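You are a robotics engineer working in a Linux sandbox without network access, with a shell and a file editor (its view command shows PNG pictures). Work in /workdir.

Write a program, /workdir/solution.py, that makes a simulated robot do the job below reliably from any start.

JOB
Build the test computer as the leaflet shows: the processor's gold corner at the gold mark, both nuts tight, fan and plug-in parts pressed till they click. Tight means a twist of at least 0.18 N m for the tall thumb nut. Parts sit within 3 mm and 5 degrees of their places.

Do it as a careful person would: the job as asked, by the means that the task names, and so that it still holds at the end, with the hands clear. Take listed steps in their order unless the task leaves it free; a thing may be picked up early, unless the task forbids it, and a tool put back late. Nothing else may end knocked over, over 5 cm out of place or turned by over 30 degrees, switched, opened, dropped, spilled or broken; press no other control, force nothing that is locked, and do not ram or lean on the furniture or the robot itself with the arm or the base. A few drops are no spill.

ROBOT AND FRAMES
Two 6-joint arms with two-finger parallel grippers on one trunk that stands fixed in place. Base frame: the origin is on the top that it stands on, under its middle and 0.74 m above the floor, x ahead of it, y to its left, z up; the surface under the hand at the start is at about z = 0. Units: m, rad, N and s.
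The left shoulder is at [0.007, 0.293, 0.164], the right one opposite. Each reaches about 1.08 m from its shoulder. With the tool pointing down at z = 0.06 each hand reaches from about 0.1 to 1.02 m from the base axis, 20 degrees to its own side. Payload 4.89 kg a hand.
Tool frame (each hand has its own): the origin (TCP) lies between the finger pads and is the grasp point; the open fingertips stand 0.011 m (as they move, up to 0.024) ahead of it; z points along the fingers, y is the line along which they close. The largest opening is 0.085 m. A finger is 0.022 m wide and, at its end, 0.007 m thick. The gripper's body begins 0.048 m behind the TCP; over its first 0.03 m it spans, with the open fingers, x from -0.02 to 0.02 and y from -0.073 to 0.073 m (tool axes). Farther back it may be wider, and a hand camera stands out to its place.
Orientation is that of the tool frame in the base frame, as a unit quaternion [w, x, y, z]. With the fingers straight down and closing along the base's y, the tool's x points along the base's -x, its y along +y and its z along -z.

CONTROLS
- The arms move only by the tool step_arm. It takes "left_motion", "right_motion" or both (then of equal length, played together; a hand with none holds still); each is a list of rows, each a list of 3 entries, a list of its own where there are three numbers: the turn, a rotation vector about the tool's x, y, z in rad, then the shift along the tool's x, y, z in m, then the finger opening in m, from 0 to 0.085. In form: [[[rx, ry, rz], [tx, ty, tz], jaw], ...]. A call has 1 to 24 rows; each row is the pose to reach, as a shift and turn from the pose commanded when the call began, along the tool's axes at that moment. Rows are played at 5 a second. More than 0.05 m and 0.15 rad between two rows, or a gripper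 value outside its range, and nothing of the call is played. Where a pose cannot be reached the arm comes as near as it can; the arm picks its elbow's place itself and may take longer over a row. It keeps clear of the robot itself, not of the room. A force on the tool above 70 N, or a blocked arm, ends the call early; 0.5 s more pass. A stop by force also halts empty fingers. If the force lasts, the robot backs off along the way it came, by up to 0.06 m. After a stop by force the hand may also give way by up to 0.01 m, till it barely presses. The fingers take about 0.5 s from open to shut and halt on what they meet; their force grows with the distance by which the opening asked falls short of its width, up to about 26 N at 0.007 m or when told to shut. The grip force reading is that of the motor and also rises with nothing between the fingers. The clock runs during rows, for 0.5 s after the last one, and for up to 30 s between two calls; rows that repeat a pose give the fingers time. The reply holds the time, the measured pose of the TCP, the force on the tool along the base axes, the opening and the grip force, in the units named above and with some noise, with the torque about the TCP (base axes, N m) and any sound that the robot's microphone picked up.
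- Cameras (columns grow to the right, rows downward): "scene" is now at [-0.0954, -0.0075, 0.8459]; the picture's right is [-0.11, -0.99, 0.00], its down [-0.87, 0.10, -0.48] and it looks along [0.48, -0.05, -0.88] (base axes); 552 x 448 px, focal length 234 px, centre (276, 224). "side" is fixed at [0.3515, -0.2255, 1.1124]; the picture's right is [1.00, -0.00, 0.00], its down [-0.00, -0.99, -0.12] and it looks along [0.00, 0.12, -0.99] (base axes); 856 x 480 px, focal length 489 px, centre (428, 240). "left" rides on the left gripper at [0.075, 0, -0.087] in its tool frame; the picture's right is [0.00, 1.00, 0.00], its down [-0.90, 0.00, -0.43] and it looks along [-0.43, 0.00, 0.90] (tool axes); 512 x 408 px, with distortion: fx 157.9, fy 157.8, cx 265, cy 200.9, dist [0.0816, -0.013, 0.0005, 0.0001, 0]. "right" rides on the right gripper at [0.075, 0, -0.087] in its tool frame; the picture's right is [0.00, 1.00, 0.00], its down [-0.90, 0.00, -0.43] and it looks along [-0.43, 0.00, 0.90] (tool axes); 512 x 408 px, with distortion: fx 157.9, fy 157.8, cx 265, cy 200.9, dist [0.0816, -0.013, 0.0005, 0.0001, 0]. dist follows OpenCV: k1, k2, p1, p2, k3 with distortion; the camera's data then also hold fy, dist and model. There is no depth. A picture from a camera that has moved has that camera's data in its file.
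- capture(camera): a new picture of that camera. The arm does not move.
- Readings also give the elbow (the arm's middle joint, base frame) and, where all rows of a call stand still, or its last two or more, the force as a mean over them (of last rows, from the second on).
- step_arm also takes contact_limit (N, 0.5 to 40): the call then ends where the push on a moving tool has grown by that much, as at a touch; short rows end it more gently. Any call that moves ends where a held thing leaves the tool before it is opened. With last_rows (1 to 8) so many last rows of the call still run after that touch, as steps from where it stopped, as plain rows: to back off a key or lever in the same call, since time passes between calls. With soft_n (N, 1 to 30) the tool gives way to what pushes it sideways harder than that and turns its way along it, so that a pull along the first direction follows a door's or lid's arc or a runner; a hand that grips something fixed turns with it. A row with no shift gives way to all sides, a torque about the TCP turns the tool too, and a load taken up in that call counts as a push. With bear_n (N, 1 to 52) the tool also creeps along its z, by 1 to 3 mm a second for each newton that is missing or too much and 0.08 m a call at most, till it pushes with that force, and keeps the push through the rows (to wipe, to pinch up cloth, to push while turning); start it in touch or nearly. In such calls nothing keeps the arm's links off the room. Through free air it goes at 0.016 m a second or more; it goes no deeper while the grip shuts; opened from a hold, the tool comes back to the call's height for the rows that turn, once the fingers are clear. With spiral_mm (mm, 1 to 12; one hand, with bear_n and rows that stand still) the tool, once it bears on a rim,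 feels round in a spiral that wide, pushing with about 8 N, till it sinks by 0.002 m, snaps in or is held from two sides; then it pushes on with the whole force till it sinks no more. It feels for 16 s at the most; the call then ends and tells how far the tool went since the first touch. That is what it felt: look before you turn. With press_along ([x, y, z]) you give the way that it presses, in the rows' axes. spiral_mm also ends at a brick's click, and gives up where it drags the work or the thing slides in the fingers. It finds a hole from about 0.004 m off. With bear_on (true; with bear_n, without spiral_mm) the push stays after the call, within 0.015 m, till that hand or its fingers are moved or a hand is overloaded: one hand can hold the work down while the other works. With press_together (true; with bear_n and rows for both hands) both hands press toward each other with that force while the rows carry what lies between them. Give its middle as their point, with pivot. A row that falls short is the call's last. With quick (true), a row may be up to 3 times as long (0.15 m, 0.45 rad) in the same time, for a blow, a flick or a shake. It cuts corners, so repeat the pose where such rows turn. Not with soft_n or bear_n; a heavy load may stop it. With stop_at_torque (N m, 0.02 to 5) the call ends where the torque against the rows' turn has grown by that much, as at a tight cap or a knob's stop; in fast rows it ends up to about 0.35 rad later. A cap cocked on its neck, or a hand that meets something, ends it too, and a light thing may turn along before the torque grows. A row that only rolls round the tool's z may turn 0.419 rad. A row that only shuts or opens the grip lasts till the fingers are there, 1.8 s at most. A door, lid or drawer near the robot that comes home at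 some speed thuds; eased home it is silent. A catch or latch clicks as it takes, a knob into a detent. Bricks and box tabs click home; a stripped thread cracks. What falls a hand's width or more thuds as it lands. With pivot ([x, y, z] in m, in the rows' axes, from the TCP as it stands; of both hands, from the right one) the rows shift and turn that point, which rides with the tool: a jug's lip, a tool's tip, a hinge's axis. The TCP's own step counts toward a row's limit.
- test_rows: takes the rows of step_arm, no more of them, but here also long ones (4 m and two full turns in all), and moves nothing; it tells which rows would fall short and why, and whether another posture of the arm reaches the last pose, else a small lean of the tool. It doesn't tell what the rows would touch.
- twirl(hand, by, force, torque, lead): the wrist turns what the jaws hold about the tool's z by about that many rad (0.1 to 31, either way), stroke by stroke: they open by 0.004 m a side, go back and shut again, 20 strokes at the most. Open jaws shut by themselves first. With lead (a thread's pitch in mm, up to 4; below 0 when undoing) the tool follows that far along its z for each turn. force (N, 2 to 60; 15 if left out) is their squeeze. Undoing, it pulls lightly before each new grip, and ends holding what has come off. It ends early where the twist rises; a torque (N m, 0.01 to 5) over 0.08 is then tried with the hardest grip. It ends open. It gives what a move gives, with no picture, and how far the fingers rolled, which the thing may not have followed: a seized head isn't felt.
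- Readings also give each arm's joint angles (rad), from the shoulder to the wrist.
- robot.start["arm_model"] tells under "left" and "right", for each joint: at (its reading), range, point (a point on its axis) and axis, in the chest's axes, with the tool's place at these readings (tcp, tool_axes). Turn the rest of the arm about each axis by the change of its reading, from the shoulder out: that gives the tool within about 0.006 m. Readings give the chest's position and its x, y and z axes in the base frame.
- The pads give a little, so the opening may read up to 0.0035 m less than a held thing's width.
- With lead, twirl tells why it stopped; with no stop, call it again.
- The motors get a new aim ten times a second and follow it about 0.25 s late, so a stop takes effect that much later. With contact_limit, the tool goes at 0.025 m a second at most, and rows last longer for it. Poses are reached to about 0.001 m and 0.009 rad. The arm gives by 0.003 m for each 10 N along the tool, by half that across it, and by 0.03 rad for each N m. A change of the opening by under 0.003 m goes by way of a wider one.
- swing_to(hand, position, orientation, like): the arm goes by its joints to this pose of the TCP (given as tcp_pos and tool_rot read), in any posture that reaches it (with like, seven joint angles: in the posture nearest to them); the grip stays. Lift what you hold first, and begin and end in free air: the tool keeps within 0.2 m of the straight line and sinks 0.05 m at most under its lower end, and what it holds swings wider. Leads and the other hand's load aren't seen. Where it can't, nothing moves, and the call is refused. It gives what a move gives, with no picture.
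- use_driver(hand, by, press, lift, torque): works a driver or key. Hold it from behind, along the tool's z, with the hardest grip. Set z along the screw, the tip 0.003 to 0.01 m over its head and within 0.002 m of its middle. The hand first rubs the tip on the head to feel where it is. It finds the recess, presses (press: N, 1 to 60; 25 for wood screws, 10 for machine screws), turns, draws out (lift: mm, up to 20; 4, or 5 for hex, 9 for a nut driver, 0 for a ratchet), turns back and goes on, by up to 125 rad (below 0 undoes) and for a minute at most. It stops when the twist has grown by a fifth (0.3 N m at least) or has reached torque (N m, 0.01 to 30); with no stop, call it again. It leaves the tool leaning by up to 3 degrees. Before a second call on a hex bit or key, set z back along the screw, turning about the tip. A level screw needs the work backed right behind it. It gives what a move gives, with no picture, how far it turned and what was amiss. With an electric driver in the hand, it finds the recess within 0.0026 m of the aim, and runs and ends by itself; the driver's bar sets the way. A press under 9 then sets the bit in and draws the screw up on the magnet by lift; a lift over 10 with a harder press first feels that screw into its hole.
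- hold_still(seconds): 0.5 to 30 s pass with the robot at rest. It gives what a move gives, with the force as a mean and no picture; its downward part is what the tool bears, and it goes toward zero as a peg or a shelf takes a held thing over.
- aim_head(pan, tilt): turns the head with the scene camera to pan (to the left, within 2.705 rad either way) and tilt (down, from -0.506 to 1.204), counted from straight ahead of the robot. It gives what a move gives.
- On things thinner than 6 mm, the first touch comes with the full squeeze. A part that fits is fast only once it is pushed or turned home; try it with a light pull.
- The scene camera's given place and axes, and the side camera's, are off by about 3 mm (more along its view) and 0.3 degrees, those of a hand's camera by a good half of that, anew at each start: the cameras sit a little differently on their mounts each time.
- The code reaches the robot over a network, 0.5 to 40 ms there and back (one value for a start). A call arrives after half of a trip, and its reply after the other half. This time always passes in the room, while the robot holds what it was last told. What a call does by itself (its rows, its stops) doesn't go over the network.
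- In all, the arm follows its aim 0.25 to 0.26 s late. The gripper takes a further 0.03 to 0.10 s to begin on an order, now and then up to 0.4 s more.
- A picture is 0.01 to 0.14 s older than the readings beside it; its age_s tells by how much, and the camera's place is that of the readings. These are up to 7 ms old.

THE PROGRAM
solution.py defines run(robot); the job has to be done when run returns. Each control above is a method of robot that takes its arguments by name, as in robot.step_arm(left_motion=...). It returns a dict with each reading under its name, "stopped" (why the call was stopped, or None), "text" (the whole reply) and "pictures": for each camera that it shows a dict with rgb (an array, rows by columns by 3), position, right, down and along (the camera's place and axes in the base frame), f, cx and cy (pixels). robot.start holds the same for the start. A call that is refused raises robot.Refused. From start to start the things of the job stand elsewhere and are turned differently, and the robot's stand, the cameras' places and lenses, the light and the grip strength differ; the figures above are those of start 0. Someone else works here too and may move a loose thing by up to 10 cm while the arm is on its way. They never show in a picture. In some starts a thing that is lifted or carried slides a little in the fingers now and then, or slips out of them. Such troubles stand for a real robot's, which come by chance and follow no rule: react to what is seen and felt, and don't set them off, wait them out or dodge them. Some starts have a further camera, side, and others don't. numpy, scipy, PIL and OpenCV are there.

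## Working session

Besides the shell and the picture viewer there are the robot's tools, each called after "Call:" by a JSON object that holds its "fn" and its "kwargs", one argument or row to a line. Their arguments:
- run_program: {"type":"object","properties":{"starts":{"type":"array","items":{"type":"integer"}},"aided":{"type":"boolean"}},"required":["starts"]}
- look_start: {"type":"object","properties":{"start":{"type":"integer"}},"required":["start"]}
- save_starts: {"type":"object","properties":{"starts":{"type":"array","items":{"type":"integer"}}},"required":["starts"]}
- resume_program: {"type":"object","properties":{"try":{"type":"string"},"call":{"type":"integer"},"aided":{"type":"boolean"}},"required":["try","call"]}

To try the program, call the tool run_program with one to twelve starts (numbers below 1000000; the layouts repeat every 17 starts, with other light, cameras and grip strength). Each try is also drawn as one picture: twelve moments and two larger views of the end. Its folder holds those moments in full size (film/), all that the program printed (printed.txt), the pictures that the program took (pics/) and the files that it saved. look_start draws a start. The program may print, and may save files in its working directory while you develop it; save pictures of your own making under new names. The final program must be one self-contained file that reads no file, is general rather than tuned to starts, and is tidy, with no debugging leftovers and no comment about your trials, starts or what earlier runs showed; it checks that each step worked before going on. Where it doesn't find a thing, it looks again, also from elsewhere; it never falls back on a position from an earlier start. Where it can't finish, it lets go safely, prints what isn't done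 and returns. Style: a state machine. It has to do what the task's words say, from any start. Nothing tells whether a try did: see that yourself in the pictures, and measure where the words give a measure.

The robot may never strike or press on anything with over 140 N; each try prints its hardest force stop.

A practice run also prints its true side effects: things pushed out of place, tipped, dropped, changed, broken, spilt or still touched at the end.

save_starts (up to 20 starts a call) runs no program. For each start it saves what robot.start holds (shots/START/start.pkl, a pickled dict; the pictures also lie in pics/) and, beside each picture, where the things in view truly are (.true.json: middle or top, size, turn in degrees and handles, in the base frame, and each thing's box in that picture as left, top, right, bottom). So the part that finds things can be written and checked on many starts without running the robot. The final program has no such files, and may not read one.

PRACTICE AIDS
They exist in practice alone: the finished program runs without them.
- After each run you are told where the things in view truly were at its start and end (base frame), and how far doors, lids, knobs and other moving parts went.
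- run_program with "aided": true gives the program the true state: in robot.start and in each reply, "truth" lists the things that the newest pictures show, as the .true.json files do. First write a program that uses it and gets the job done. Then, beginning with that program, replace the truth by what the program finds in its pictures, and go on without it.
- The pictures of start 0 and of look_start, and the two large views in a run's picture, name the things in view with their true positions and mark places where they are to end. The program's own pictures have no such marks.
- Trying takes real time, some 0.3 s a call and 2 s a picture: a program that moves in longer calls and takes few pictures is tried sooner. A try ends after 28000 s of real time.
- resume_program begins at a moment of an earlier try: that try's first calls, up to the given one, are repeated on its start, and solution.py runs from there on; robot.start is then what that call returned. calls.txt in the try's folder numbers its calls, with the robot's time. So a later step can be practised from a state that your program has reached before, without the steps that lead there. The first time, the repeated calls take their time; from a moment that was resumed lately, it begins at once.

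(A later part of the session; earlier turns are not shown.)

```bash
cd /workdir && cat src/a_geometry.py src/b_shape.py src/c_view.py
```

```text
import functools
import itertools

import cv2
import numpy as np
from scipy import ndimage
from scipy.spatial.transform import Rotation

# ----------------------------------------------------------------------------
# Poses and solids
# ----------------------------------------------------------------------------

X, Y, Z = np.eye(3)
SAME = np.eye(4)


def frame(rot=None, at=(0, 0, 0)):
    pose = np.eye(4)
    if rot is not None:
        pose[:3, :3] = rot
    pose[:3, 3] = at
    return pose


def shift(x, y, z):
    return frame(None, (x, y, z))


def turn(axis, degrees):
    return frame(cv2.Rodrigues(np.radians(degrees) * np.asarray(axis, float))[0])


def twist(six):
    """The pose for a shift (mm) and a rotation vector (degrees)."""
    return frame(cv2.Rodrigues(np.radians(six[3:6]))[0], six[:3])


def untwist(pose):
    return np.r_[pose[:3, 3], Rotation.from_matrix(pose[:3, :3]).as_rotvec(degrees=True)]


def inverse(pose):
    return frame(pose[:3, :3].T, -pose[:3, :3].T @ pose[:3, 3])


def carry(pose, points):
    return np.asarray(points, float) @ pose[:3, :3].T + pose[:3, 3]


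def raised(pose, height):
    return shift(0, 0, height) @ pose


def nudged(pose, six):
    """The pose shifted, and turned about its own origin, along the base axes."""
    step = twist(np.asarray(six, float))
    return frame(step[:3, :3] @ pose[:3, :3], pose[:3, 3] + step[:3, 3])


def difference(pose, other):
    """The six numbers by which other must be nudged to become pose."""
    return untwist(frame(pose[:3, :3] @ other[:3, :3].T, pose[:3, 3] - other[:3, 3]))


def apart(pose, other):
    """Distance (mm) and angle (degrees) between two poses."""
    six = difference(pose, other)
    return norm(six[:3]), norm(six[3:])


def norm(vectors):
    return np.linalg.norm(vectors, axis=-1)


def unit(vectors):
    vectors = np.asarray(vectors, float)
    return vectors / np.maximum(norm(vectors), 1e-9)[..., None]


def axes_from(z_axis, y_hint):
    x_axis = unit(np.cross(y_hint, z_axis))
    return np.column_stack([x_axis, np.cross(unit(z_axis), x_axis), unit(z_axis)])


def spread(low, high, step):
    """Evenly spaced cell middles from low to high."""
    count = max(1, int(round((high - low) / step)))
    return low + (np.arange(count) + 0.5) * (high - low) / count


class Boxes:
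    """Oriented boxes, for clearance and line-of-sight tests."""

    def __init__(self, poses=(), halves=()):
        self.poses = np.asarray(poses, float).reshape(-1, 4, 4)
        self.halves = np.asarray(halves, float).reshape(-1, 3)

    def __add__(self, other):
        return Boxes(np.concatenate([self.poses, other.poses]), np.concatenate([self.halves, other.halves]))

    def __len__(self):
        return len(self.halves)

    def __getitem__(self, which):
        return Boxes(self.poses[which], self.halves[which])

    def at(self, pose):
        return Boxes(pose @ self.poses, self.halves)

    def grown(self, margin):
        return Boxes(self.poses, self.halves + margin)

    def bounds(self):
        reach = np.einsum("nij,nj->ni", abs(self.poses[:, :3, :3]), self.halves)
        return self.poses[:, :3, 3] - reach, self.poses[:, :3, 3] + reach

    def near(self, point, radius):
        return self[self.distances(np.array([point], float))[0] < radius]

    def local(self, points):
        return np.einsum("pni,nij->pnj", points[:, None] - self.poses[:, :3, 3], self.poses[:, :3, :3], optimize=True)

    def distances(self, points):
        """Signed distance of each point to each box."""
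        outside = abs(self.local(points)) - self.halves
        return norm(np.maximum(outside, 0)) + np.minimum(outside.max(-1), 0)

    def crossed(self, points, eye):
        """For each point and box: does the box cut the line from the point to the eye?"""
        start = self.local(points)
        way = self.local(np.array([eye], float)) - start
        way[abs(way) < 1e-9] = 1e-9
        first, second = (-self.halves - start) / way, (self.halves - start) / way
        enter, leave = np.minimum(first, second).max(-1), np.maximum(first, second).min(-1)
        return (enter < leave) & (leave > 0) & (enter < 1)

    def corners(self):
        signs = np.array(list(itertools.product((-1, 1), repeat=3)))
        return (signs * self.halves[:, None]) @ self.poses[:, :3, :3].transpose(0, 2, 1) + self.poses[:, None, :3, 3]

    def gap(self, other, far=30.0):
        """A lower bound of the clearance between two sets of boxes; negative where they overlap."""
        (low, high), (other_low, other_high) = self.bounds(), other.bounds()
        rough = np.maximum(low[:, None] - other_high, other_low - high[:, None]).max(-1, initial=-1e9)
        mine, theirs = np.nonzero(rough < far)
        if not len(mine):
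            return far
        one, two = self.poses[mine, :3, :3].transpose(0, 2, 1), other.poses[theirs, :3, :3].transpose(0, 2, 1)
        skew = np.cross(one[:, :, None], two[:, None]).reshape(-1, 9, 3)
        axes = np.concatenate([one, two, np.where(norm(skew)[..., None] > 1e-3, unit(skew), Z)], 1)
        between = self.poses[mine, :3, 3] - other.poses[theirs, :3, 3]
        gaps = (abs(axes @ between[..., None]) - abs(axes @ one.transpose(0, 2, 1)) @ self.halves[mine, :, None]
                - abs(axes @ two.transpose(0, 2, 1)) @ other.halves[theirs, :, None])
        return min(far, np.maximum(gaps.max((1, 2)), rough[mine, theirs]).min())


def block(xs, ys, zs):
    """One box between the given limits."""
    limits = np.array([xs, ys, zs], float)
    return Boxes(frame(None, limits.mean(1)), abs(limits[:, 1] - limits[:, 0]) / 2)


def beam(start, end, half_x, half_y, extra=0.0, y_hint=None):
    """One box from start to end, longer by extra at both ends."""
    start, end = np.asarray(start, float), np.asarray(end, float)
    if y_hint is None:
        y_hint = np.eye(3)[np.argmin(abs(end - start))]
    return Boxes(frame(axes_from(end - start, y_hint), (start + end) / 2), (half_x, half_y, norm(end - start) / 2 + extra))


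def rod(start, end, radius):
    """Boxes that fill a cylinder."""
    one = beam(start, end, radius * 0.97, radius * 0.42)
    return Boxes([one.poses[0] @ turn(Z, angle) for angle in (0, 45, 90, 135)], [one.halves[0]] * 4)


def total(many):
    return sum(many, Boxes())


# Colours as the logarithms of red and blue over green, with the grey of the kitting board as neutral.
HUES = [(-0.5, -0.32), (0.62, -0.02), (-0.27, 0.44), (-0.56, 0.33), (0.47, -0.45), (0.13, -0.5), (0.33, 0.08), (-0.28, 0.22), (0, 0)]
GREEN, RED, BLUE, CYAN, COPPER, GOLD, PINK, TABLE, GREY, DARK, METAL = range(11)
DIRECTIONS = np.array([(np.sqrt(1 - z * z) * np.cos(2.4 * k), np.sqrt(1 - z * z) * np.sin(2.4 * k), z)
                       for k, z in enumerate(spread(-1, 1, 0.0125))], np.float32)


class Shape:
    """The model of a thing: solids, with points along their edges and on their coloured faces."""

    def __init__(self, step=2.0, face_step=2.5):
        self.step, self.face_step = step, face_step
        self.boxes = Boxes()
        self.edges = np.zeros((0, 16))  # point, tangent, two face normals, round side?, solid, weight, exact?
        self.faces = np.zeros((0, 9))   # point, normal, area, colour, solid
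        self.prints = []                # grids of points, with their normals

    def _edge(self, start, end, one, two, weight, rounded=False, exact=True):
        start, end = np.asarray(start, float), np.asarray(end, float)
        if weight:
            length = norm(end - start)
            points = start + spread(0, 1, self.step / length)[:, None] * (end - start)
            rest = np.r_[unit(end - start), one, two, rounded, len(self.boxes) - 1, weight * length / len(points), exact]
            self.edges = np.vstack([self.edges, np.c_[points, np.tile(rest, (len(points), 1))]])

    def _face(self, points, normals, area, colour):
        if colour is not None:
            rest = np.tile([area / len(points), colour, len(self.boxes) - 1], (len(points), 1))
            self.faces = np.vstack([self.faces, np.c_[points, np.broadcast_to(normals, points.shape), rest]])

    def box(self, xs, ys, zs, colour=None, weight=1.0):
        self.boxes += block(xs, ys, zs)
        middle, half = self.boxes.poses[-1, :3, 3], self.boxes.halves[-1]
        for k in range(3):
            along, one, two = np.eye(3)[[k, k - 1, k - 2]]
            for a, b in itertools.product((-1, 1), repeat=2):
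                base = middle + half * (a * one + b * two)
                self._edge(base - half * along, base + half * along, a * one, b * two, weight)
            grid = np.array([a * one + b * two for a in spread(-half[k - 1], half[k - 1], self.face_step)
                             for b in spread(-half[k - 2], half[k - 2], self.face_step)])
            for side in (-1, 1):
                self._face(middle + side * half * along + grid, side * along, 4 * half[k - 1] * half[k - 2], colour)
        return self

    def cylinder(self, x, y, radius, zs, colour=None, weight=1.0):
        self.boxes += block((x - 0.9 * radius, x + 0.9 * radius), (y - 0.9 * radius, y + 0.9 * radius), zs)
        angles = spread(0, 2 * np.pi, 2 * np.pi / (32 if radius > 4 else 16))
        outward = np.c_[np.cos(angles), np.sin(angles), 0 * angles]
        for one, two in zip(outward, np.roll(outward, 1, 0)):
            foot = (x, y, 0) + radius * unit(one + two)
            self._edge(foot + zs[0] * Z, foot + zs[1] * Z, one, two, weight, rounded=True)
        angles = spread(0, 2 * np.pi, min(self.face_step / radius, 1.0))
        outward = np.c_[np.cos(angles), np.sin(angles), 0 * angles]
        heights = spread(*zs, self.face_step)
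        self._face(np.vstack([(x, y, z) + radius * outward for z in heights]), np.tile(outward, (len(heights), 1)),
                   2 * np.pi * radius * (zs[1] - zs[0]), colour)
        count = max(1, int(np.pi * (radius / self.face_step) ** 2))
        angles, radii = 2.4 * np.arange(count), radius * np.sqrt((np.arange(count) + 0.3) / (count + 0.5))
        for z, side in zip(zs, (-1, 1)):
            self.ring(x, y, z, radius, side, weight, rim=True)
            self._face(np.c_[x + radii * np.cos(angles), y + radii * np.sin(angles), np.full(count, z)],
                       side * Z, np.pi * radius ** 2, colour)
        return self

    def ring(self, x, y, z, radius, side=1, weight=1.0, rim=False):
        """A circle on a face that looks along side * z."""
        for angle in spread(0, 2 * np.pi, min(self.step / radius, 0.6)):
            outward = np.array([np.cos(angle), np.sin(angle), 0])
            point, half = (x, y, z) + radius * outward, np.cross(Z, outward) * min(self.step, 0.6 * radius) / 2
            self._edge(point - half, point + half, side * Z, outward if rim else side * Z, weight)
        return self

    def paint(self, xs, ys, zs, colour, weight=1.0):
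        """Give the faces within these limits another colour."""
        inside = block(xs, ys, zs).distances(self.faces[:, :3])[:, 0] <= 0
        self.faces[inside, 6] *= weight
        self.faces[inside, 7] = colour
        return self

    def hatch(self, xs, ys, z):
        """Close lines along y on a face that looks up: they tell what the thing is, but not exactly where."""
        for k, x in enumerate(spread(*xs, 0.4)):
            y = np.interp(0.618 * k % 1, (0, 1), ys)
            self._edge((x, y - 1, z), (x, y + 1, z), Z, Z, 1.2, exact=False)
        return self

    def outline(self, xs, ys, zs, normal=Z):
        """A rectangle drawn on a face."""
        corners = np.unique(list(itertools.product(xs, ys, zs)), axis=0)[[0, 1, 3, 2]]
        for start, end in zip(corners, np.roll(corners, 1, 0)):
            self._edge(start, end, normal, normal, 1.0)
        return self

    def lettering(self, xs, ys, zs, normal):
        """Print on a face, by which the thing's sides can be told apart."""
        lines = [np.arange(limits[0], limits[-1] + 0.1, 1.5) for limits in (xs, ys, zs)]
        self.prints.append((np.stack(np.meshgrid(*lines, indexing="ij"), -1).squeeze(), normal))
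        return self

    def _unhidden(self, points, solids, eye):
        crossed = self.boxes.crossed(points + 0.05 * unit(eye - points), eye)
        return ~(crossed & (np.arange(len(self.boxes)) != solids[:, None])).any(1)

    def edges_from(self, eye):
        """The edge points that can be seen from eye (in the shape's frame)."""
        sight = unit(eye - self.edges[:, :3])
        one, two = (sight * self.edges[:, 6:9]).sum(1), (sight * self.edges[:, 9:12]).sum(1)
        edges = self.edges[np.where(self.edges[:, 12] > 0, one * two < 0, np.maximum(one, two) > 0.03)]
        return edges[self._unhidden(edges[:, :3], edges[:, 13], eye)]

    def faces_from(self, eye):
        """The face points that can be seen from eye, with the area that they show."""
        facing = (unit(eye - self.faces[:, :3]) * self.faces[:, 3:6]).sum(1)
        faces = self.faces[facing > 0.05]
        faces[:, 6] *= facing[facing > 0.05]
        return faces[self._unhidden(faces[:, :3], faces[:, 8], eye)]

    def size(self):
        low, high = self.boxes.bounds()
        return high.max(0) - low.min(0)

    def middle(self):
        return self.boxes.bounds()[0].min(0) + self.size / 2

    def colour(self):
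        return np.bincount(self.faces[:, 7].astype(int), self.faces[:, 6]).argmax()

    @functools.lru_cache(maxsize=None)
    def sketch(self, direction, count):
        """As seen from one of the directions: so many points on edges, beside those along the edges, on faces and
        round the outline; the colours of the face points; the length of the edges and the area of the faces."""
        sight = DIRECTIONS[direction]
        eye = self.middle + sight * (170 + max(self.size) / 2)
        edges, faces = self.edges_from(eye), self.faces_from(eye)
        outside = np.concatenate([edges[:, :3] + side * unit(np.cross(edges[:, 3:6], sight)) for side in (-5, 5)])
        outside = outside[~self.boxes.grown(2.5).crossed(2 * outside - eye, eye).any(1)]
        # The far edges of a face that is seen almost edge-on merge with its near ones.
        distinct = np.clip(np.maximum(edges[:, 6:9] @ sight, edges[:, 9:12] @ sight) / 0.3 + 2 * edges[:, 12], 0.05, 1)
        sums = [np.cumsum(distinct * edges[:, 14] * norm(np.cross(edges[:, 3:6], sight))), np.cumsum(faces[:, 6]), np.arange(len(outside))]
        edges, faces, outside = (points[np.searchsorted(upto, spread(0, 1, 1 / count) * upto[-1])]
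                                 for points, upto in zip((edges, faces, outside), sums))
        points = np.r_[edges[:, :3], edges[:, :3] + edges[:, 3:6], faces[:, :3], outside[::2]].T.astype(np.float32)
        return points, faces[:, 7].astype(np.int32), sums[0][-1], sums[1][-1]


# ----------------------------------------------------------------------------
# The hand
# ----------------------------------------------------------------------------

WIDE = 85.0
DOWN = turn(Y, 180)
MOUNT = shift(75, 0, -87) @ turn(Y, -25.52) @ turn(Z, 90)
PALM = (block((-12, 12), (-22, 22), (-70, -48)) + block((-19, 19), (-40, 40), (-100, -66))
        + rod((0, 0, -150), (0, 0, -97), 39) + block((-59, -33), (-18, 18), (-119, -83)))
CAMERA_BODY = (block((-21, 21), (-16, 16), (-26, 3)).at(MOUNT) + beam((30, 0, -135), (80, 0, -105), 7, 8, y_hint=Y))


def tip_depth(opening):
    """How far the fingertips stand ahead of the TCP."""
    return np.sqrt(57.5 ** 2 - (37 - (WIDE - opening) / 2) ** 2) - 33


def fingers(opening):
    """The pads and their backs."""
    tip, half = tip_depth(opening), opening / 2
    one = (block((-11, 11), (half, half + 7.2), (tip - 38, tip)) + block((-8, 8), (half + 7, half + 11.6), (tip - 9, tip - 3.3))
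           + block((-8, 8), (half + 7, half + 13.1), (tip - 40, tip - 7.3)))
    return one + one.at(turn(Z, 180))


def fingertips(opening):
    return np.array([(11 * i, opening / 2 * j, tip_depth(opening)) for i in (-1, 1) for j in (-1, 1)])


def knuckles(opening):
    tip, half = tip_depth(opening), opening / 2
    swing = np.arcsin(37 / 57.5) - np.arcsin((37 - (WIDE - opening) / 2) / 57.5)
    elbow = np.array([0, 30.6 + 31.8 * np.cos(swing - 0.13), -83.5 + 31.8 * np.sin(swing - 0.13)])
    inner, outer = np.array([0, half + 7.7, tip - 44.5]), np.array([0, half + 25.7, tip - 51])
    one = (beam((0, 13.2, -77.5), inner, 6, 17.5, -3, X) + beam(elbow, outer, 6, 13.5, 5, X)
           + beam(inner, outer, 7.5, 10, 6, X) + beam((0, 30.6, -83.5), elbow, 7, 13.5, 6, X))
    return one + one.at(turn(Z, 180))


@functools.lru_cache(maxsize=200)
def hand_boxes(opening):
    return fingers(opening) + knuckles(opening) + PALM + CAMERA_BODY


# ----------------------------------------------------------------------------
# Pictures
# ----------------------------------------------------------------------------

CHANCE = np.random.default_rng(0)


class View:
    """A picture together with the place it was taken from."""

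    def __init__(self, picture, hand, tool, arms):
        self.rgb = picture["rgb"].astype(np.float32)
        self.focal = np.array([picture["f"], picture["fy"]])
        self.centre = np.array([picture["cx"], picture["cy"]])
        self.dist = np.asarray(picture["dist"], float)
        self.hand, self.tool = hand, tool
        # The fingers may stand behind a thing as well as before it; the rest of the robot just hides what it covers.
        self.fingers = fingers(hand.opening).grown(1.0).at(tool) + hand_boxes(round(hand.other.opening)).at(hand.other.tool)
        inner = np.pad(np.ones(np.subtract(self.rgb.shape[:2], 6), np.uint8), 3)
        self.free = self.masked(inner, (knuckles(hand.opening) + PALM[:6]).grown(1.0).at(tool) + arms)

    @property
    def pose(self):
        return self.tool @ self.hand.mount

    def masked(self, image, boxes):
        image = image.copy()
        cube = np.array([p for p in itertools.product(np.linspace(-1, 1, 7), repeat=3) if max(map(abs, p)) == 1])
        for pose, half in zip(boxes.poses, boxes.halves):
            local = carry(inverse(self.pose) @ pose, cube * half)
            local = local[norm(local[:, :2]) < 2.3 * local[:, 2]]
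            if len(local) > 2:
                cv2.fillConvexPoly(image, cv2.convexHull(self.pixels(local).round().astype(np.int32)), 0)
        return image

    @property
    def eye(self):
        return self.pose[:3, 3]

    def pixels(self, local):
        """Pixels of points given in the camera's frame."""
        flat = local[..., :2] / np.maximum(local[..., 2:], 1e-3)
        x, y = flat[..., 0], flat[..., 1]
        k1, k2, p1, p2, _ = self.dist
        square = np.minimum(x * x + y * y, 4.5)
        scale = 1 + square * (k1 + k2 * square)
        bent = np.stack([x * scale + p2 * square, y * scale + p1 * square], -1)
        bent += 2 * flat * np.clip(p2 * x + p1 * y, -0.01, 0.01)[..., None]
        return np.clip(bent * self.focal + self.centre, -5000, 5000)

    def cells(self, local):
        """Like pixels, but quick and rough: whole columns and rows, for coordinates that run along the second axis."""
        scale = 1 / np.maximum(local[:, 2], 1)
        x, y = local[:, 0] * scale, local[:, 1] * scale
        square = np.minimum(x * x + y * y, 4.5)
        scale = (1 + square * (float(self.dist[0]) + float(self.dist[1]) * square)) * float(self.focal.mean())
        x, y = x * scale + float(self.centre[0] + 0.5), y * scale + float(self.centre[1] + 0.5)
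        height, width = self.free.shape
        return x + 1j * y, np.clip(y, 0, height - 1).astype(np.int32) * width + np.clip(x, 0, width - 1).astype(np.int32)

    def project(self, points):
        return self.pixels(carry(inverse(self.pose), points))

    def rays(self, pixels):
        matrix = np.array([[self.focal[0], 0, self.centre[0]], [0, self.focal[1], self.centre[1]], [0, 0, 1]])
        flat = cv2.undistortPointsIter(np.asarray(pixels, float).reshape(-1, 1, 2), matrix, self.dist, None, None,
                                       (cv2.TERM_CRITERIA_COUNT, 25, 0)).reshape(-1, 2)
        return np.c_[flat, np.ones(len(flat))] @ self.pose[:3, :3].T

    def sample(self, image, pixels, how=cv2.INTER_LINEAR):
        flat = pixels.reshape(-1, 2).astype(np.float32)
        padded = np.vstack([flat, np.zeros((1024 - len(flat) % 1024, 2), np.float32)]).reshape(-1, 1024, 2)
        values = cv2.remap(image, padded, None, how)
        return values.reshape((-1,) + image.shape[2:])[:len(flat)].reshape(pixels.shape[:-1] + image.shape[2:])

    def sees(self, points, screens=None):
        """Which points lie in the picture with nothing known in front of them."""
        seen = self.sample(self.free, self.project(points), cv2.INTER_NEAREST) > 0
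        screens = self.fingers if screens is None else self.fingers + screens
        if len(screens) and seen.any():
            front = points[seen] + 0.5 * unit(self.eye - points[seen])
            seen[seen] = ~screens.crossed(front, self.eye).any(1)
        return seen

    def sees_well(self, point):
        return norm(point - self.eye) < 200 and unit(self.eye - point)[2] > 0.7 and self.sees(point[None])[0]

    def grey(self):
        """The colour of the pale things in a wide view."""
        pixels = self.rgb[self.free > 0]
        return np.median(pixels[pixels.min(1) > np.percentile(pixels.min(1), 75)], 0)

    def colours(self):
        """For each pixel, how well it has each of the colours."""
        rgb = cv2.GaussianBlur(self.rgb, (0, 0), 0.7) / self.hand.white.astype(np.float32) + 0.05
        red, blue = np.log(rgb[..., 0] / rgb[..., 1]), np.log(rgb[..., 2] / rgb[..., 1])
        squares = np.dstack([(red - one) ** 2 + (blue - two) ** 2 for one, two in HUES])
        shares = np.exp((squares.min(-1, keepdims=True) - squares) / 0.02)
        shares /= shares.sum(-1, keepdims=True)
        dark = np.clip((0.6 - rgb.max(-1)) / 0.2, 0, 1) * np.clip(1.6 - np.hypot(red, blue) / 0.22, 0, 1)
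        shares *= 1 - dark[..., None]
        return (np.dstack([shares, dark, shares[..., GREY] + dark]) * self.clear[..., None]).astype(np.float16)

    def clear(self):
        """Where no part of the robot is in the picture."""
        return self.masked(self.free, self.fingers)

    @functools.lru_cache(maxsize=64)
    def grain(self, blur):
        """The way that edges run near each pixel, as a complex number with the doubled angle."""
        across, down = (cv2.Sobel(self.rgb, cv2.CV_32F, *order) / 8 for order in ((1, 0), (0, 1)))
        field = ((down - 1j * across) ** 2).sum(-1)
        strength = np.sqrt(abs(field)) / (cv2.blur(self.rgb.mean(-1), (3, 3)) + 40)
        ridge = np.maximum(strength - 0.8 * cv2.GaussianBlur(strength, (0, 0), 2.0), 0)
        field *= self.clear * ridge / np.hypot(cv2.dilate(ridge, np.ones((5, 5))), 0.03) / (abs(field) + 1e-6)
        field = np.hypot(1, blur / 0.7) * ndimage.gaussian_filter(field, blur)
        return (field / np.maximum(abs(field), 1)).astype(np.complex64)

    def edges_across(self, pixels, normals, reach):
        """At half-pixel steps along each normal: how clear an edge lies there (0 to 1), and where exactly."""
        steps = np.arange(-np.ceil(reach) - 2, np.ceil(reach) + 2.1, 0.5)
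        line = pixels[:, None] + steps[:, None] * normals[:, None]
        sideways = normals[:, None, ::-1] * (0.8, -0.8)
        profile = sum(self.sample(self.rgb, line + k * sideways, cv2.INTER_CUBIC) for k in (-1, 0, 1)) / 3
        slope = norm(profile[:, 2:] - profile[:, :-2])
        before, middle, after = slope[:, :-2], slope[:, 1:-1], slope[:, 2:]
        contrast = middle / (profile[:, 2:-2].mean(-1) + 40)
        peaks = (middle >= before) & (middle > after)
        places = steps[2:-2] + peaks * 0.25 * (after - before) / np.maximum(2 * middle - before - after, 1e-6)
        return peaks * contrast ** 2 / (contrast ** 2 + 0.1 ** 2), places


def trace(view, shape, pose, reach, screens=None):
    """The visible edge points of a shape, their pixels, normals and lengths, and the picture's edges near them."""
    edges = shape.edges_from(carry(inverse(pose), view.eye))
    edges = edges[view.sees(carry(pose, edges[:, :3]), screens) & (edges[:, 15] > 0)]
    pixels = view.project(carry(pose, edges[:, :3]))
    along = view.project(carry(pose, edges[:, :3] + edges[:, 3:6])) - pixels
    normals = unit(along)[:, ::-1] * (1, -1)
    return edges[:, :3], pixels, normals, edges[:, 14] * norm(along), *view.edges_across(pixels, normals, reach)


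def consensus(clarity, slopes, lengths, numbers, slack, reach):
    """The change of the numbers for which most points land on an edge, lest each settle on a neighbouring one."""
    some = np.searchsorted(np.cumsum(lengths), spread(0, 1, 1 / min(len(lengths), 80 * len(numbers))) * lengths.sum())
    clarity, slopes = np.pad(clarity[some], ((0, 0), (2, 2))), slopes[some]
    scatter = np.linalg.cholesky(np.linalg.inv(slopes.T @ slopes / len(some) / reach ** 2 + np.diag(1 / slack ** 2)))
    width, crowd = clarity.shape[1], np.zeros((1, len(numbers)))
    for scale, blur in zip(np.geomspace(1.2, 0.25, 4 + len(numbers)), np.geomspace(1.8, 1.2, 4 + len(numbers))):
        steps = CHANCE.normal(size=(400, len(numbers))) * (CHANCE.random((400, len(numbers))) < 4 / len(numbers))
        crowd = np.r_[crowd, np.resize(crowd, steps.shape) + scale * CHANCE.uniform(0.2, 1, (400, 1)) * steps @ scatter.T]
        cells = np.clip(2 * crowd @ slopes.T + width / 2, 0, width - 1).astype(int) + width * np.arange(len(some))
        votes = 2.5 * blur * ndimage.gaussian_filter1d(clarity, blur, axis=1).take(cells).mean(1)
        crowd = crowd[np.argsort(0.008 * norm((numbers + crowd) / slack) ** 2 - votes)[:20]]
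    return crowd[0]


def adjust(sightings, local_pose, slack, reaches, screens=None):
    """Find the numbers for which the shapes' edges lie on the pictures' edges.

    sightings: pairs of a view and a shape; local_pose(numbers, view, shape): the shape in the camera's frame;
    slack: how far each number is expected to lie from zero; reaches: how many pixels to search in each round.
    Returns the numbers and the share of the edges that agree.
    """
    numbers, slack, agreement = np.zeros(len(slack)), np.asarray(slack, float), 0.0
    for reach in reaches:
        traces = [trace(view, shape, view.pose @ local_pose(numbers, view, shape), reach, screens) for view, shape in sightings]
        lengths, clarity, places = (np.concatenate([one[k] for one in traces]) for k in (3, 4, 5))
        if len(lengths) < 5:
            return numbers, 0.0
        slopes = np.array([np.concatenate([((view.pixels(carry(local_pose(step, view, shape), points)) - pixels) * normals).sum(1)
                                           for (view, shape), (points, pixels, normals, *_) in zip(sightings, traces)])
                           for step in numbers + 0.02 * np.eye(len(numbers))]).T / 0.02
        change = consensus(clarity, slopes, lengths, numbers, slack, reach) if reach > 2 else np.zeros(len(numbers))
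        for width in (1.2, 0.8, 0.55, 0.45):
            errors = places - (slopes @ change)[:, None]
            nearest = np.arange(len(places)), np.argmax(clarity * np.exp(-0.5 * (errors / 1.2) ** 2), 1)
            weights = lengths * clarity[nearest] / (1 + (errors[nearest] / width) ** 2) ** 2
            normal = slopes.T @ (slopes * weights[:, None]) + np.diag(1 / slack ** 2)
            change = np.linalg.solve(normal, slopes.T @ (places[nearest] * weights) - numbers / slack ** 2)
        numbers += change
        agreement = np.average(clarity[nearest] * np.exp(-0.5 * (errors[nearest] / 0.7) ** 2), weights=lengths)
    return numbers, agreement


def fit(shape, pose, views, slack, reaches, screens=None, pivot=None):
    """The pose near the given one at which a shape's edges match the views, and how well they agree.

    The slack is along the axes of the pivot; by default those are the base's axes at the shape's middle.
    """
    pivot = frame(None, carry(pose, shape.edges[:, :3].mean(0))) if pivot is None else pivot
    rest = inverse(pivot) @ pose
    seen_from = {view: inverse(view.pose) @ pivot for view in views}
    numbers, agreement = adjust([(view, shape) for view in views], lambda six, view, _: seen_from[view] @ twist(six) @ rest,
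                                slack, reaches, screens)
    return pivot @ twist(numbers) @ rest, agreement
```

```bash
cd /workdir && cat src/d_models.py src/e_parts.py
```

```text
# ----------------------------------------------------------------------------
# The kit. Fixed things are given in the frame of the mainboard: its middle on the table, with the base's axes.
# ----------------------------------------------------------------------------

CORNERS = list(itertools.product((-1, 1), repeat=2))
MEMORY_ROWS = (-58, -78, -98, -118)
STUDS = ((35, 75), (35, -19))


def around(middle, size):
    return middle - size / 2, middle + size / 2


def socket(shape, x, y, outer, mouth, top, colour):
    shape.box(around(x, outer[0]), around(y, outer[1]), (20, top), colour)
    shape.outline(around(x, mouth[0]), around(y, mouth[1]), [top])


def mainboard_shape():
    shape = Shape(step=3.0, face_step=10.0).box((-85, 85), (-125, 125), (18, 20), GREEN, weight=0.3)
    for row, colour in zip(MEMORY_ROWS, (RED, BLUE, RED, BLUE)):
        socket(shape, 2, row, (132, 8.15), (128.6, 3.8), 27, colour)
        for end in (-67.8, 71.8):
            shape.box(around(end, 4.4), around(row, 5.9), (20, 33.7))
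    socket(shape, -30, 45, (9, 48), (4.5, 43), 30, DARK)
    socket(shape, -71, 35, (25, 92), (21.4, 88.4), 29, None)
    socket(shape, 26.7, 115.8, (77.4, 19.4), (72, 14.1), 46, DARK)
    shape.box(around(-61, 14), around(-33, 16), (20, 29))
    for y in (-29, -37):
        shape.outline(around(-61, 4.7), around(y, 4.7), [29])
    shape.box(around(35, 36.6), around(28, 36.6), (20, 26), GREY)
    for i, j in CORNERS:
        shape.box(sorted((35 + 19.5 * i, 35 + 23.25 * i)), sorted((28 + 11.75 * j, 28 + 23.25 * j)), (20, 33.7), weight=0.5)
        shape.box(sorted((35 + 11.75 * i, 35 + 23.25 * i)), sorted((28 + 19.5 * j, 28 + 23.25 * j)), (20, 33.7), weight=0.5)
    for x, y in STUDS:
        shape.cylinder(x, y, 5.5, (20, 39)).cylinder(x, y, 2.9, (39, 55.5))
    shape.box(around(-18, 22), around(-28, 22), (20, 21.6), DARK)
    shape.box(around(-55, 14), around(105, 14), (20, 21.6), DARK)
    return shape


def kit_shape():
    """The kitting board with its holders."""
    shape = Shape(step=4.0, face_step=20.0).box(around(45, 300), around(0, 760), (0, 8), GREY, weight=0.5)
    shape.box((-90, 90), (-130, 130), (8, 18), weight=0)
    for i, j in CORNERS:
        shape.box(sorted((91 * i, 97 * i)), sorted((105 * j, 137 * j)), (8, 22), weight=0)
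        shape.box(sorted((65 * i, 97 * i)), sorted((131 * j, 137 * j)), (8, 22), weight=0)
    holders = [(10, 225, 39.5, 39.5, 17.6), (10, 340, 31.6, 31.6, 17.5), (-65, 330, 15.7, 23.6, 19), (120, 325, 84, 26.6, 28),
               (105, -215, 17, 96.5, 30), (140, -320, 24, 59, 12.3)] + [(-15, -190 - 40 * k, 145.5, 18, 22) for k in range(4)]
    for x, y, length, width, top in holders:
        shape.box(around(x, length), around(y, width), (8, top))
    for y in (190, 260):
        shape.box(around(-65, 26), around(y, 26), (8, 18), weight=0)
    for y in (190, 250):
        shape.cylinder(85, y, 2.8, (8, 26.6))
    return shape


LEAN = turn(Y, 27)


def leaflet_shape():
    """The leaflet, which leans back on a strut; the origin is the middle of its foot."""
    shape = Shape(step=6.0, face_step=25.0).box((0, 2), around(0, 420), (0, 297), GREY)
    return shape


BENCH = (block((-378, 462), (-600, 600), (-50, 0)) + block((464, 600), (-900, 1500), (0, 1500))
         + block((-900, 600), (-750, -615), (0, 1500)) + block((-200, 462), (640, 1500), (0, 280)))
MAST = (rod((0, 0, 0), (0, 0, 60), 55) + block((-90, 78), (-28, 28), (60, 105)) + beam((-70, 0, 100), (-95, 0, 800), 25, 25))


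GOLD_CORNER = np.array([(-13, 13, 4.8), (-13, 10, 4.8), (-10, 13, 4.8)])


def processor_shape():
    shape = Shape(1.5, 1.5).box(around(0, 37.8), around(0, 37.8), (0, 1.6), GREEN)
    return shape.box(around(0, 30.8), around(0, 30.8), (1.6, 4.8), GREY)


def copper_shape():
    return Shape().box(around(0, 37.4), around(0, 37.4), (0, 8), COPPER)


def cooler_shape():
    shape = Shape(2.0, 5.0).box(around(0, 50), around(0, 50), (0, 30.2), METAL, weight=0.7).hatch((-22, 22), (-22, 22), 30.2)
    for side in (-1, 1):
        shape.box(around(0, 21.7), sorted((25 * side, 56.8 * side)), (0, 5), METAL)
        shape.ring(0, 47 * side, 5, 3.8, weight=3).ring(0, 47 * side, 0, 3.8, -1, weight=3)
    for i, j in CORNERS:
        shape.cylinder(20 * i, 20 * j, 1.5, (30, 37.3), weight=1.5)
    return shape


def nut_shape():
    shape = Shape(1.5, 1.5).cylinder(0, 0, 12.4, (27.6, 38), GREY).cylinder(0, 0, 5.8, (0, 27.6), GREY)
    return shape.ring(0, 0, 38, 3.5, weight=2).paint((-2, 2), (-2, 2), (37, 39), DARK, 8)


def fan_shape():
    shape = Shape().box(around(0, 49.8), around(0, 49.8), (0, 15), DARK).ring(0, 0, 15, 23, weight=0.3)
    return shape.ring(0, 0, 15, 8.05).paint((-6, 6), (-6, 6), (14.9, 16), GREY, 3)


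def memory_shape(colour):
    shape = Shape(3.0, 4.0).box(around(0, 125.7), around(0, 5.8), (5.8, 33.2), colour)
    shape.box(around(0, 132.6), around(0, 1.3), (5, 31.4), weight=0.5).box(around(0, 125), around(0, 1.3), (-0.4, 5), GOLD, weight=0.5)
    shape.outline((-25, 25), [-2.9], (12, 27), -Y).paint((-25, 25), (-3, -2.8), (12, 27), GREY)
    return shape.lettering((-30, 30), [-2.9], (16, 25), -Y)


def card_shape():
    shape = Shape().box(around(0, 1.6), around(0, 80), (8, 53), GREEN).box(around(0, 1.6), around(0, 40), (0, 8), GOLD)
    return shape.box((-7.8, 4), (-18, 6), (32, 52), DARK).box((-12.4, -0.8), (20, 40), (34, 50), GREY)


def pins_shape():
    return Shape(1.2, 2.0).cylinder(0, 3.9, 0.9, (0, 7.6), DARK).cylinder(0, -3.9, 0.9, (0, 7.6), DARK)


def buzzer_shape():
    shape = Shape(1.2, 2.0).cylinder(0, 0, 8.2, (7.6, 22.4), DARK)
    return shape.cylinder(0, 3.9, 0.9, (0, 7.6)).cylinder(0, -3.9, 0.9, (0, 7.6))


def battery_shape():
    return Shape(2.5, 4.0).box(around(0, 17.2), around(0, 83.7), (0.8, 20.2), CYAN).lettering((-2.25, 2.25), (-21, 21), [20.5], Z)


def disk_shape():
    shape = Shape(3.0, 6.0).box(around(0, 69), around(0, 11.8), (0.5, 99.3), GREY)
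    return shape.lettering((-20, 16), [-5.9], (67, 88), -Y).lettering((-16, 20), [5.9], (67, 88), Y)


# ----------------------------------------------------------------------------
# The parts, and the ways to hold them
# ----------------------------------------------------------------------------

def flat_holds(xs, ys, zs, across="xy"):
    """Places to pinch a box; the jaws close along each hold's y."""
    whole = block(xs, ys, zs)
    ways = {"x": turn(Z, 90), "y": SAME, "z": turn(X, 90)}
    return total(Boxes(whole.poses @ ways[axis], abs(whole.halves @ ways[axis][:3, :3])) for axis in across)


def round_holds(radius, zs):
    return total(block((-1, 1), (-radius, radius), zs).at(turn(Z, angle)) for angle in range(0, 180, 15))


class Grip:
    """The tool's pose in the part's frame; the width, middle and depth of what it pinches; a cost for weak or lopsided holds."""

    def __init__(self, pose, width, core, bite=0.0, cost=0.0, taken=False):
        self.pose, self.width, self.core, self.bite, self.cost = pose, width, core, bite, cost
        self.taken = taken  # a hand has this grip already, so less room will do


def grips_on(pose, half, middle):
    section = np.array([(x, 0, z) for x in spread(-half[0], half[0], 1) for z in spread(-half[2], half[2], 1)])
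    width = round(2 * half[1], 1)
    for square, slant in itertools.product((0, 90, 180, 270), (0, -20, 20, 45)):
        facing = pose @ turn(Y, square + slant)
        points = carry(turn(Y, -square - slant), section)
        side = points[:, 0].max()
        offsets = list(np.linspace(10 - side, side - 10, 1 + 2 * min(3, int((side - 10) / 5)))) if side > 15 else [0]
        for offset in offsets + ([-side - 5, side + 5] if 4 < side < 15 else []):
            strip = points[abs(points[:, 0] - offset) < 11]
            entry = strip[:, 2].min() - 0.5
            for depth in (2.5, 4, 6, 8.5, 12, 17, 24):
                touched = strip[strip[:, 2] < entry + depth]
                breadth, _, bite = np.ptp(touched, axis=0) + 1
                if depth < bite + 4.5:
                    lever = carry(inverse(facing), middle) - touched.mean(0)
                    cost = (0.12 * abs(slant) + 0.12 * abs(lever[0]) + 0.04 * abs(lever[2]) + 20 / depth + 4 / bite
                            + 15 / np.hypot(breadth, bite) + 0.15 * (depth - bite))
                    tool = facing @ shift(offset, 0, entry + depth - tip_depth(width))
                    yield from (Grip(tool @ turn(Z, flip), width, pose[:3, 3], bite, cost) for flip in (0, 180))


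def corner_grips(width, depth, cost):
    """Slanted grips on a square plate with only the corners of the fingers, which reach down to the given depth."""
    tool = shift(0, 0, depth) @ DOWN @ turn(Y, 45) @ shift(11, 0, -tip_depth(width))
    return [Grip(turn(Z, yaw) @ tool, width, np.array([0, 0, depth + 2.3]), cost=cost) for yaw in (0, 90, 180, 270)]


LAID, CLICKED, SCREWED = range(3)


class Design:
    """A kind of part.

    holds: where it may be pinched; turns: under how many turns about its upright it is the same;
    rests: how it may lie, the likeliest first; fastening: what keeps it in its seat;
    lead: how far above its seat it may first touch; entered: below which height it is past the rim;
    leeway: how far its top may be beside its place; rolls: whether it is round about its upright;
    leans: whether it can lean along x and y in its socket; guises: turns about its middle that change only its print;
    special: further grips.
    """

    def __init__(self, shape, holds, turns, rests, fastening, lead, entered, leeway=3.5, rolls=False, leans=(0, 0), guises=(), special=()):
        self.shape, self.holds, self.rests, self.fastening = shape, holds, rests, fastening
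        self.lead, self.entered, self.leeway, self.rolls, self.special = lead, entered, leeway, rolls, list(special)
        self.turns = [turn(Z, 360 * k / turns) for k in range(turns)]
        self.middle, self.size = shape.middle, shape.size
        self.guises = [shift(*self.middle) @ guise @ shift(*-self.middle) for guise in guises]
        body = shape.boxes.poses[0]
        self.flips = [body @ turn(axis, 180) @ inverse(body) for axis in (X, Y)] if len(rests) > 1 and not rolls else []
        self.foot = np.array([(i, j, 0) for i, j in CORNERS]) * 0.35 * self.size
        self.top = (self.middle + self.size / 2) * Z
        self.crown = self.top + self.foot * (not rolls)
        self.leans = np.array([*leans, 0], bool)

    def grips(self):
        every = [grip for pose, half in zip(self.holds.poses, self.holds.halves) for grip in grips_on(pose, half, self.middle)]
        for grip in every:
            if self.fastening == CLICKED and grip.pose[2, 2] < -0.55:
                grip.cost += 0.2 * max(0, norm(carry(grip.pose, tip_depth(grip.width) * Z)[:2]) - 8)
        return sorted(every + self.special, key=lambda grip: grip.cost)

    def leanings(self, poses):
        """For each pose, by how many degrees it is from each of the ways to rest."""
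        return np.degrees(np.arccos(np.clip(poses[..., 2, :3] @ np.array(self.rests)[:, 2, :3].T, -1, 1)))

    def from_above(self, width, bite):
        """Upright grips on the middle of its top, turned four ways."""
        tool = shift(*self.top) @ DOWN @ shift(0, 0, bite - tip_depth(width))
        return [Grip(tool @ turn(Z, yaw), width, self.top - Z) for yaw in (0, 90, 180, 270)]


UPRIGHT, UPTURNED = SAME, turn(Y, 180)
ON_EDGE_OR_FLAT = [UPRIGHT, turn(X, 90), turn(X, -90)]
MEMORY_HOLDS = flat_holds(around(0, 126), around(0, 5.8), (7, 33.2), "y") + flat_holds(around(0, 126), around(0, 4), (-0.4, 33.2), "z")
CARD_HOLDS = flat_holds((-8, 4), (-18, 6), (32, 52), "x") + total(flat_holds(around(0, 1.6), ys, (8, 53), "z") for ys in ((25, 40), (-40, -25)))
PROCESSOR_HOLDS = flat_holds(around(0, 37.8), around(0, 37.8), (0, 1.6)) + flat_holds(around(0, 30.8), around(0, 30.8), (1.6, 4.8))
NUT_HEAD = 25.4
STEM_GRIPS = [grip for angle in range(0, 180, 30) for grip in grips_on(shift(0, 0, 11) @ turn(Z, angle), (1, 5.8, 11), 24 * Z)
              if grip.pose[2, 2] > 0.6]

PROCESSOR = Design(processor_shape(), PROCESSOR_HOLDS, 1, [UPRIGHT, UPTURNED], LAID, 9, 1.8,
                   guises=[turn(Z, 90), turn(Z, 180), turn(Z, 270)], special=corner_grips(37.8, -2, 1) + corner_grips(30.8, 2.1, 5))
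COPPER_BLOCK = Design(copper_shape(), flat_holds(around(0, 37.4), around(0, 37.4), (5.5, 8)), 4, [UPRIGHT], LAID, 4, 0.9)
COOLER = Design(cooler_shape(), flat_holds(around(0, 50), around(0, 50), (0, 30)), 2,
                [UPRIGHT, turn(Y, 90), turn(Y, -90), UPTURNED], LAID, 18, 1.8)
NUT = Design(nut_shape(), round_holds(NUT_HEAD / 2, (28, 38)), 12, [UPRIGHT, turn(X, 77), UPTURNED], SCREWED, 11, 7.5,
             rolls=True, special=STEM_GRIPS)
FAN = Design(fan_shape(), flat_holds(around(0, 50), around(0, 50), (0, 15)), 4, [UPRIGHT, UPTURNED], CLICKED, 7, 5.2)
RED_MEMORY, BLUE_MEMORY = (Design(memory_shape(colour), MEMORY_HOLDS, 1, ON_EDGE_OR_FLAT, CLICKED, 10, 11, 2.8,
                                  leans=(0, 1), guises=[turn(Z, 180)]) for colour in (RED, BLUE))
CARD = Design(card_shape(), CARD_HOLDS, 1, [turn(X, 9) @ turn(Y, -90), turn(Y, 90)], CLICKED, 9, 6.6, 3.8, leans=(1, 0))
BUZZER = Design(buzzer_shape(), round_holds(8.3, (8, 22.4)), 2, [turn(Y, 90), UPTURNED], CLICKED, 8, 4.5, rolls=True, leans=(1, 1))
BATTERY = Design(battery_shape(), flat_holds(around(0, 18), around(0, 85), (0, 21), "xz"), 2, [UPRIGHT, turn(Y, 90), turn(Y, -90)],
                 LAID, 9, 1.8, guises=[turn(Y, 90), turn(Y, -90), turn(Y, 180)])
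DISK = Design(disk_shape(), flat_holds(around(0, 70), around(0, 12), (0, 100), "yx"), 1, ON_EDGE_OR_FLAT, CLICKED, 26, 15, 5.5,
              guises=[turn(X, 180)])


class Part:
    """One part: its seat on the mainboard, its holder if it comes in one, and where it is now (None: not known)."""

    def __init__(self, name, design, seat, holder=None):
        self.name, self.design, self.seat = name, design, shift(*seat)
        self.holder = holder and shift(*holder)
        self.pose = None
        self.origin = None  # where its middle was at first
        self.haunt = None  # where its middle last was for certain
        self.fast = False  # it has clicked, or has been screwed tight
        self.fitted = False
        self.thumbings = 0
        self.decoys = []  # places where something only looked like it, and how much
        self.doubt = 0.0  # grows when it can't be had where it seems to be

    @property
    def boxes(self):
        return self.design.shape.boxes.at(self.pose)

    @property
    def middle(self):
        return carry(self.pose, self.design.middle)

    @property
    def top(self):
        return self.boxes.bounds()[1][:, 2].max()


def parts_list():
    """The parts in the leaflet's order."""
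    memory = zip((RED_MEMORY, BLUE_MEMORY) * 2, MEMORY_ROWS, (-230, -190, -270, -310))
    return [Part("processor", PROCESSOR, (35, 28, 26), (-65, 190, 18)),
            Part("copper block", COPPER_BLOCK, (35, 28, 31), (-65, 260, 18)),
            Part("cooler", COOLER, (35, 28, 39)),
            *(Part(f"nut {k + 1}", NUT, (x, y, 44)) for k, (x, y) in enumerate(STUDS)),
            Part("fan", FAN, (35, 28, 69)),
            *(Part(f"memory module {k + 1}", design, (2, row, 22), (-15, y, 9)) for k, (design, row, y) in enumerate(memory)),
            Part("network card", CARD, (-30, 45, 22)),
            Part("buzzer", BUZZER, (-61, -32.7, 21)),
            Part("battery", BATTERY, (-71, 35, 20)),
            Part("disk drive", DISK, (27.8, 116.9, 20), (120, 325, 8))]
```

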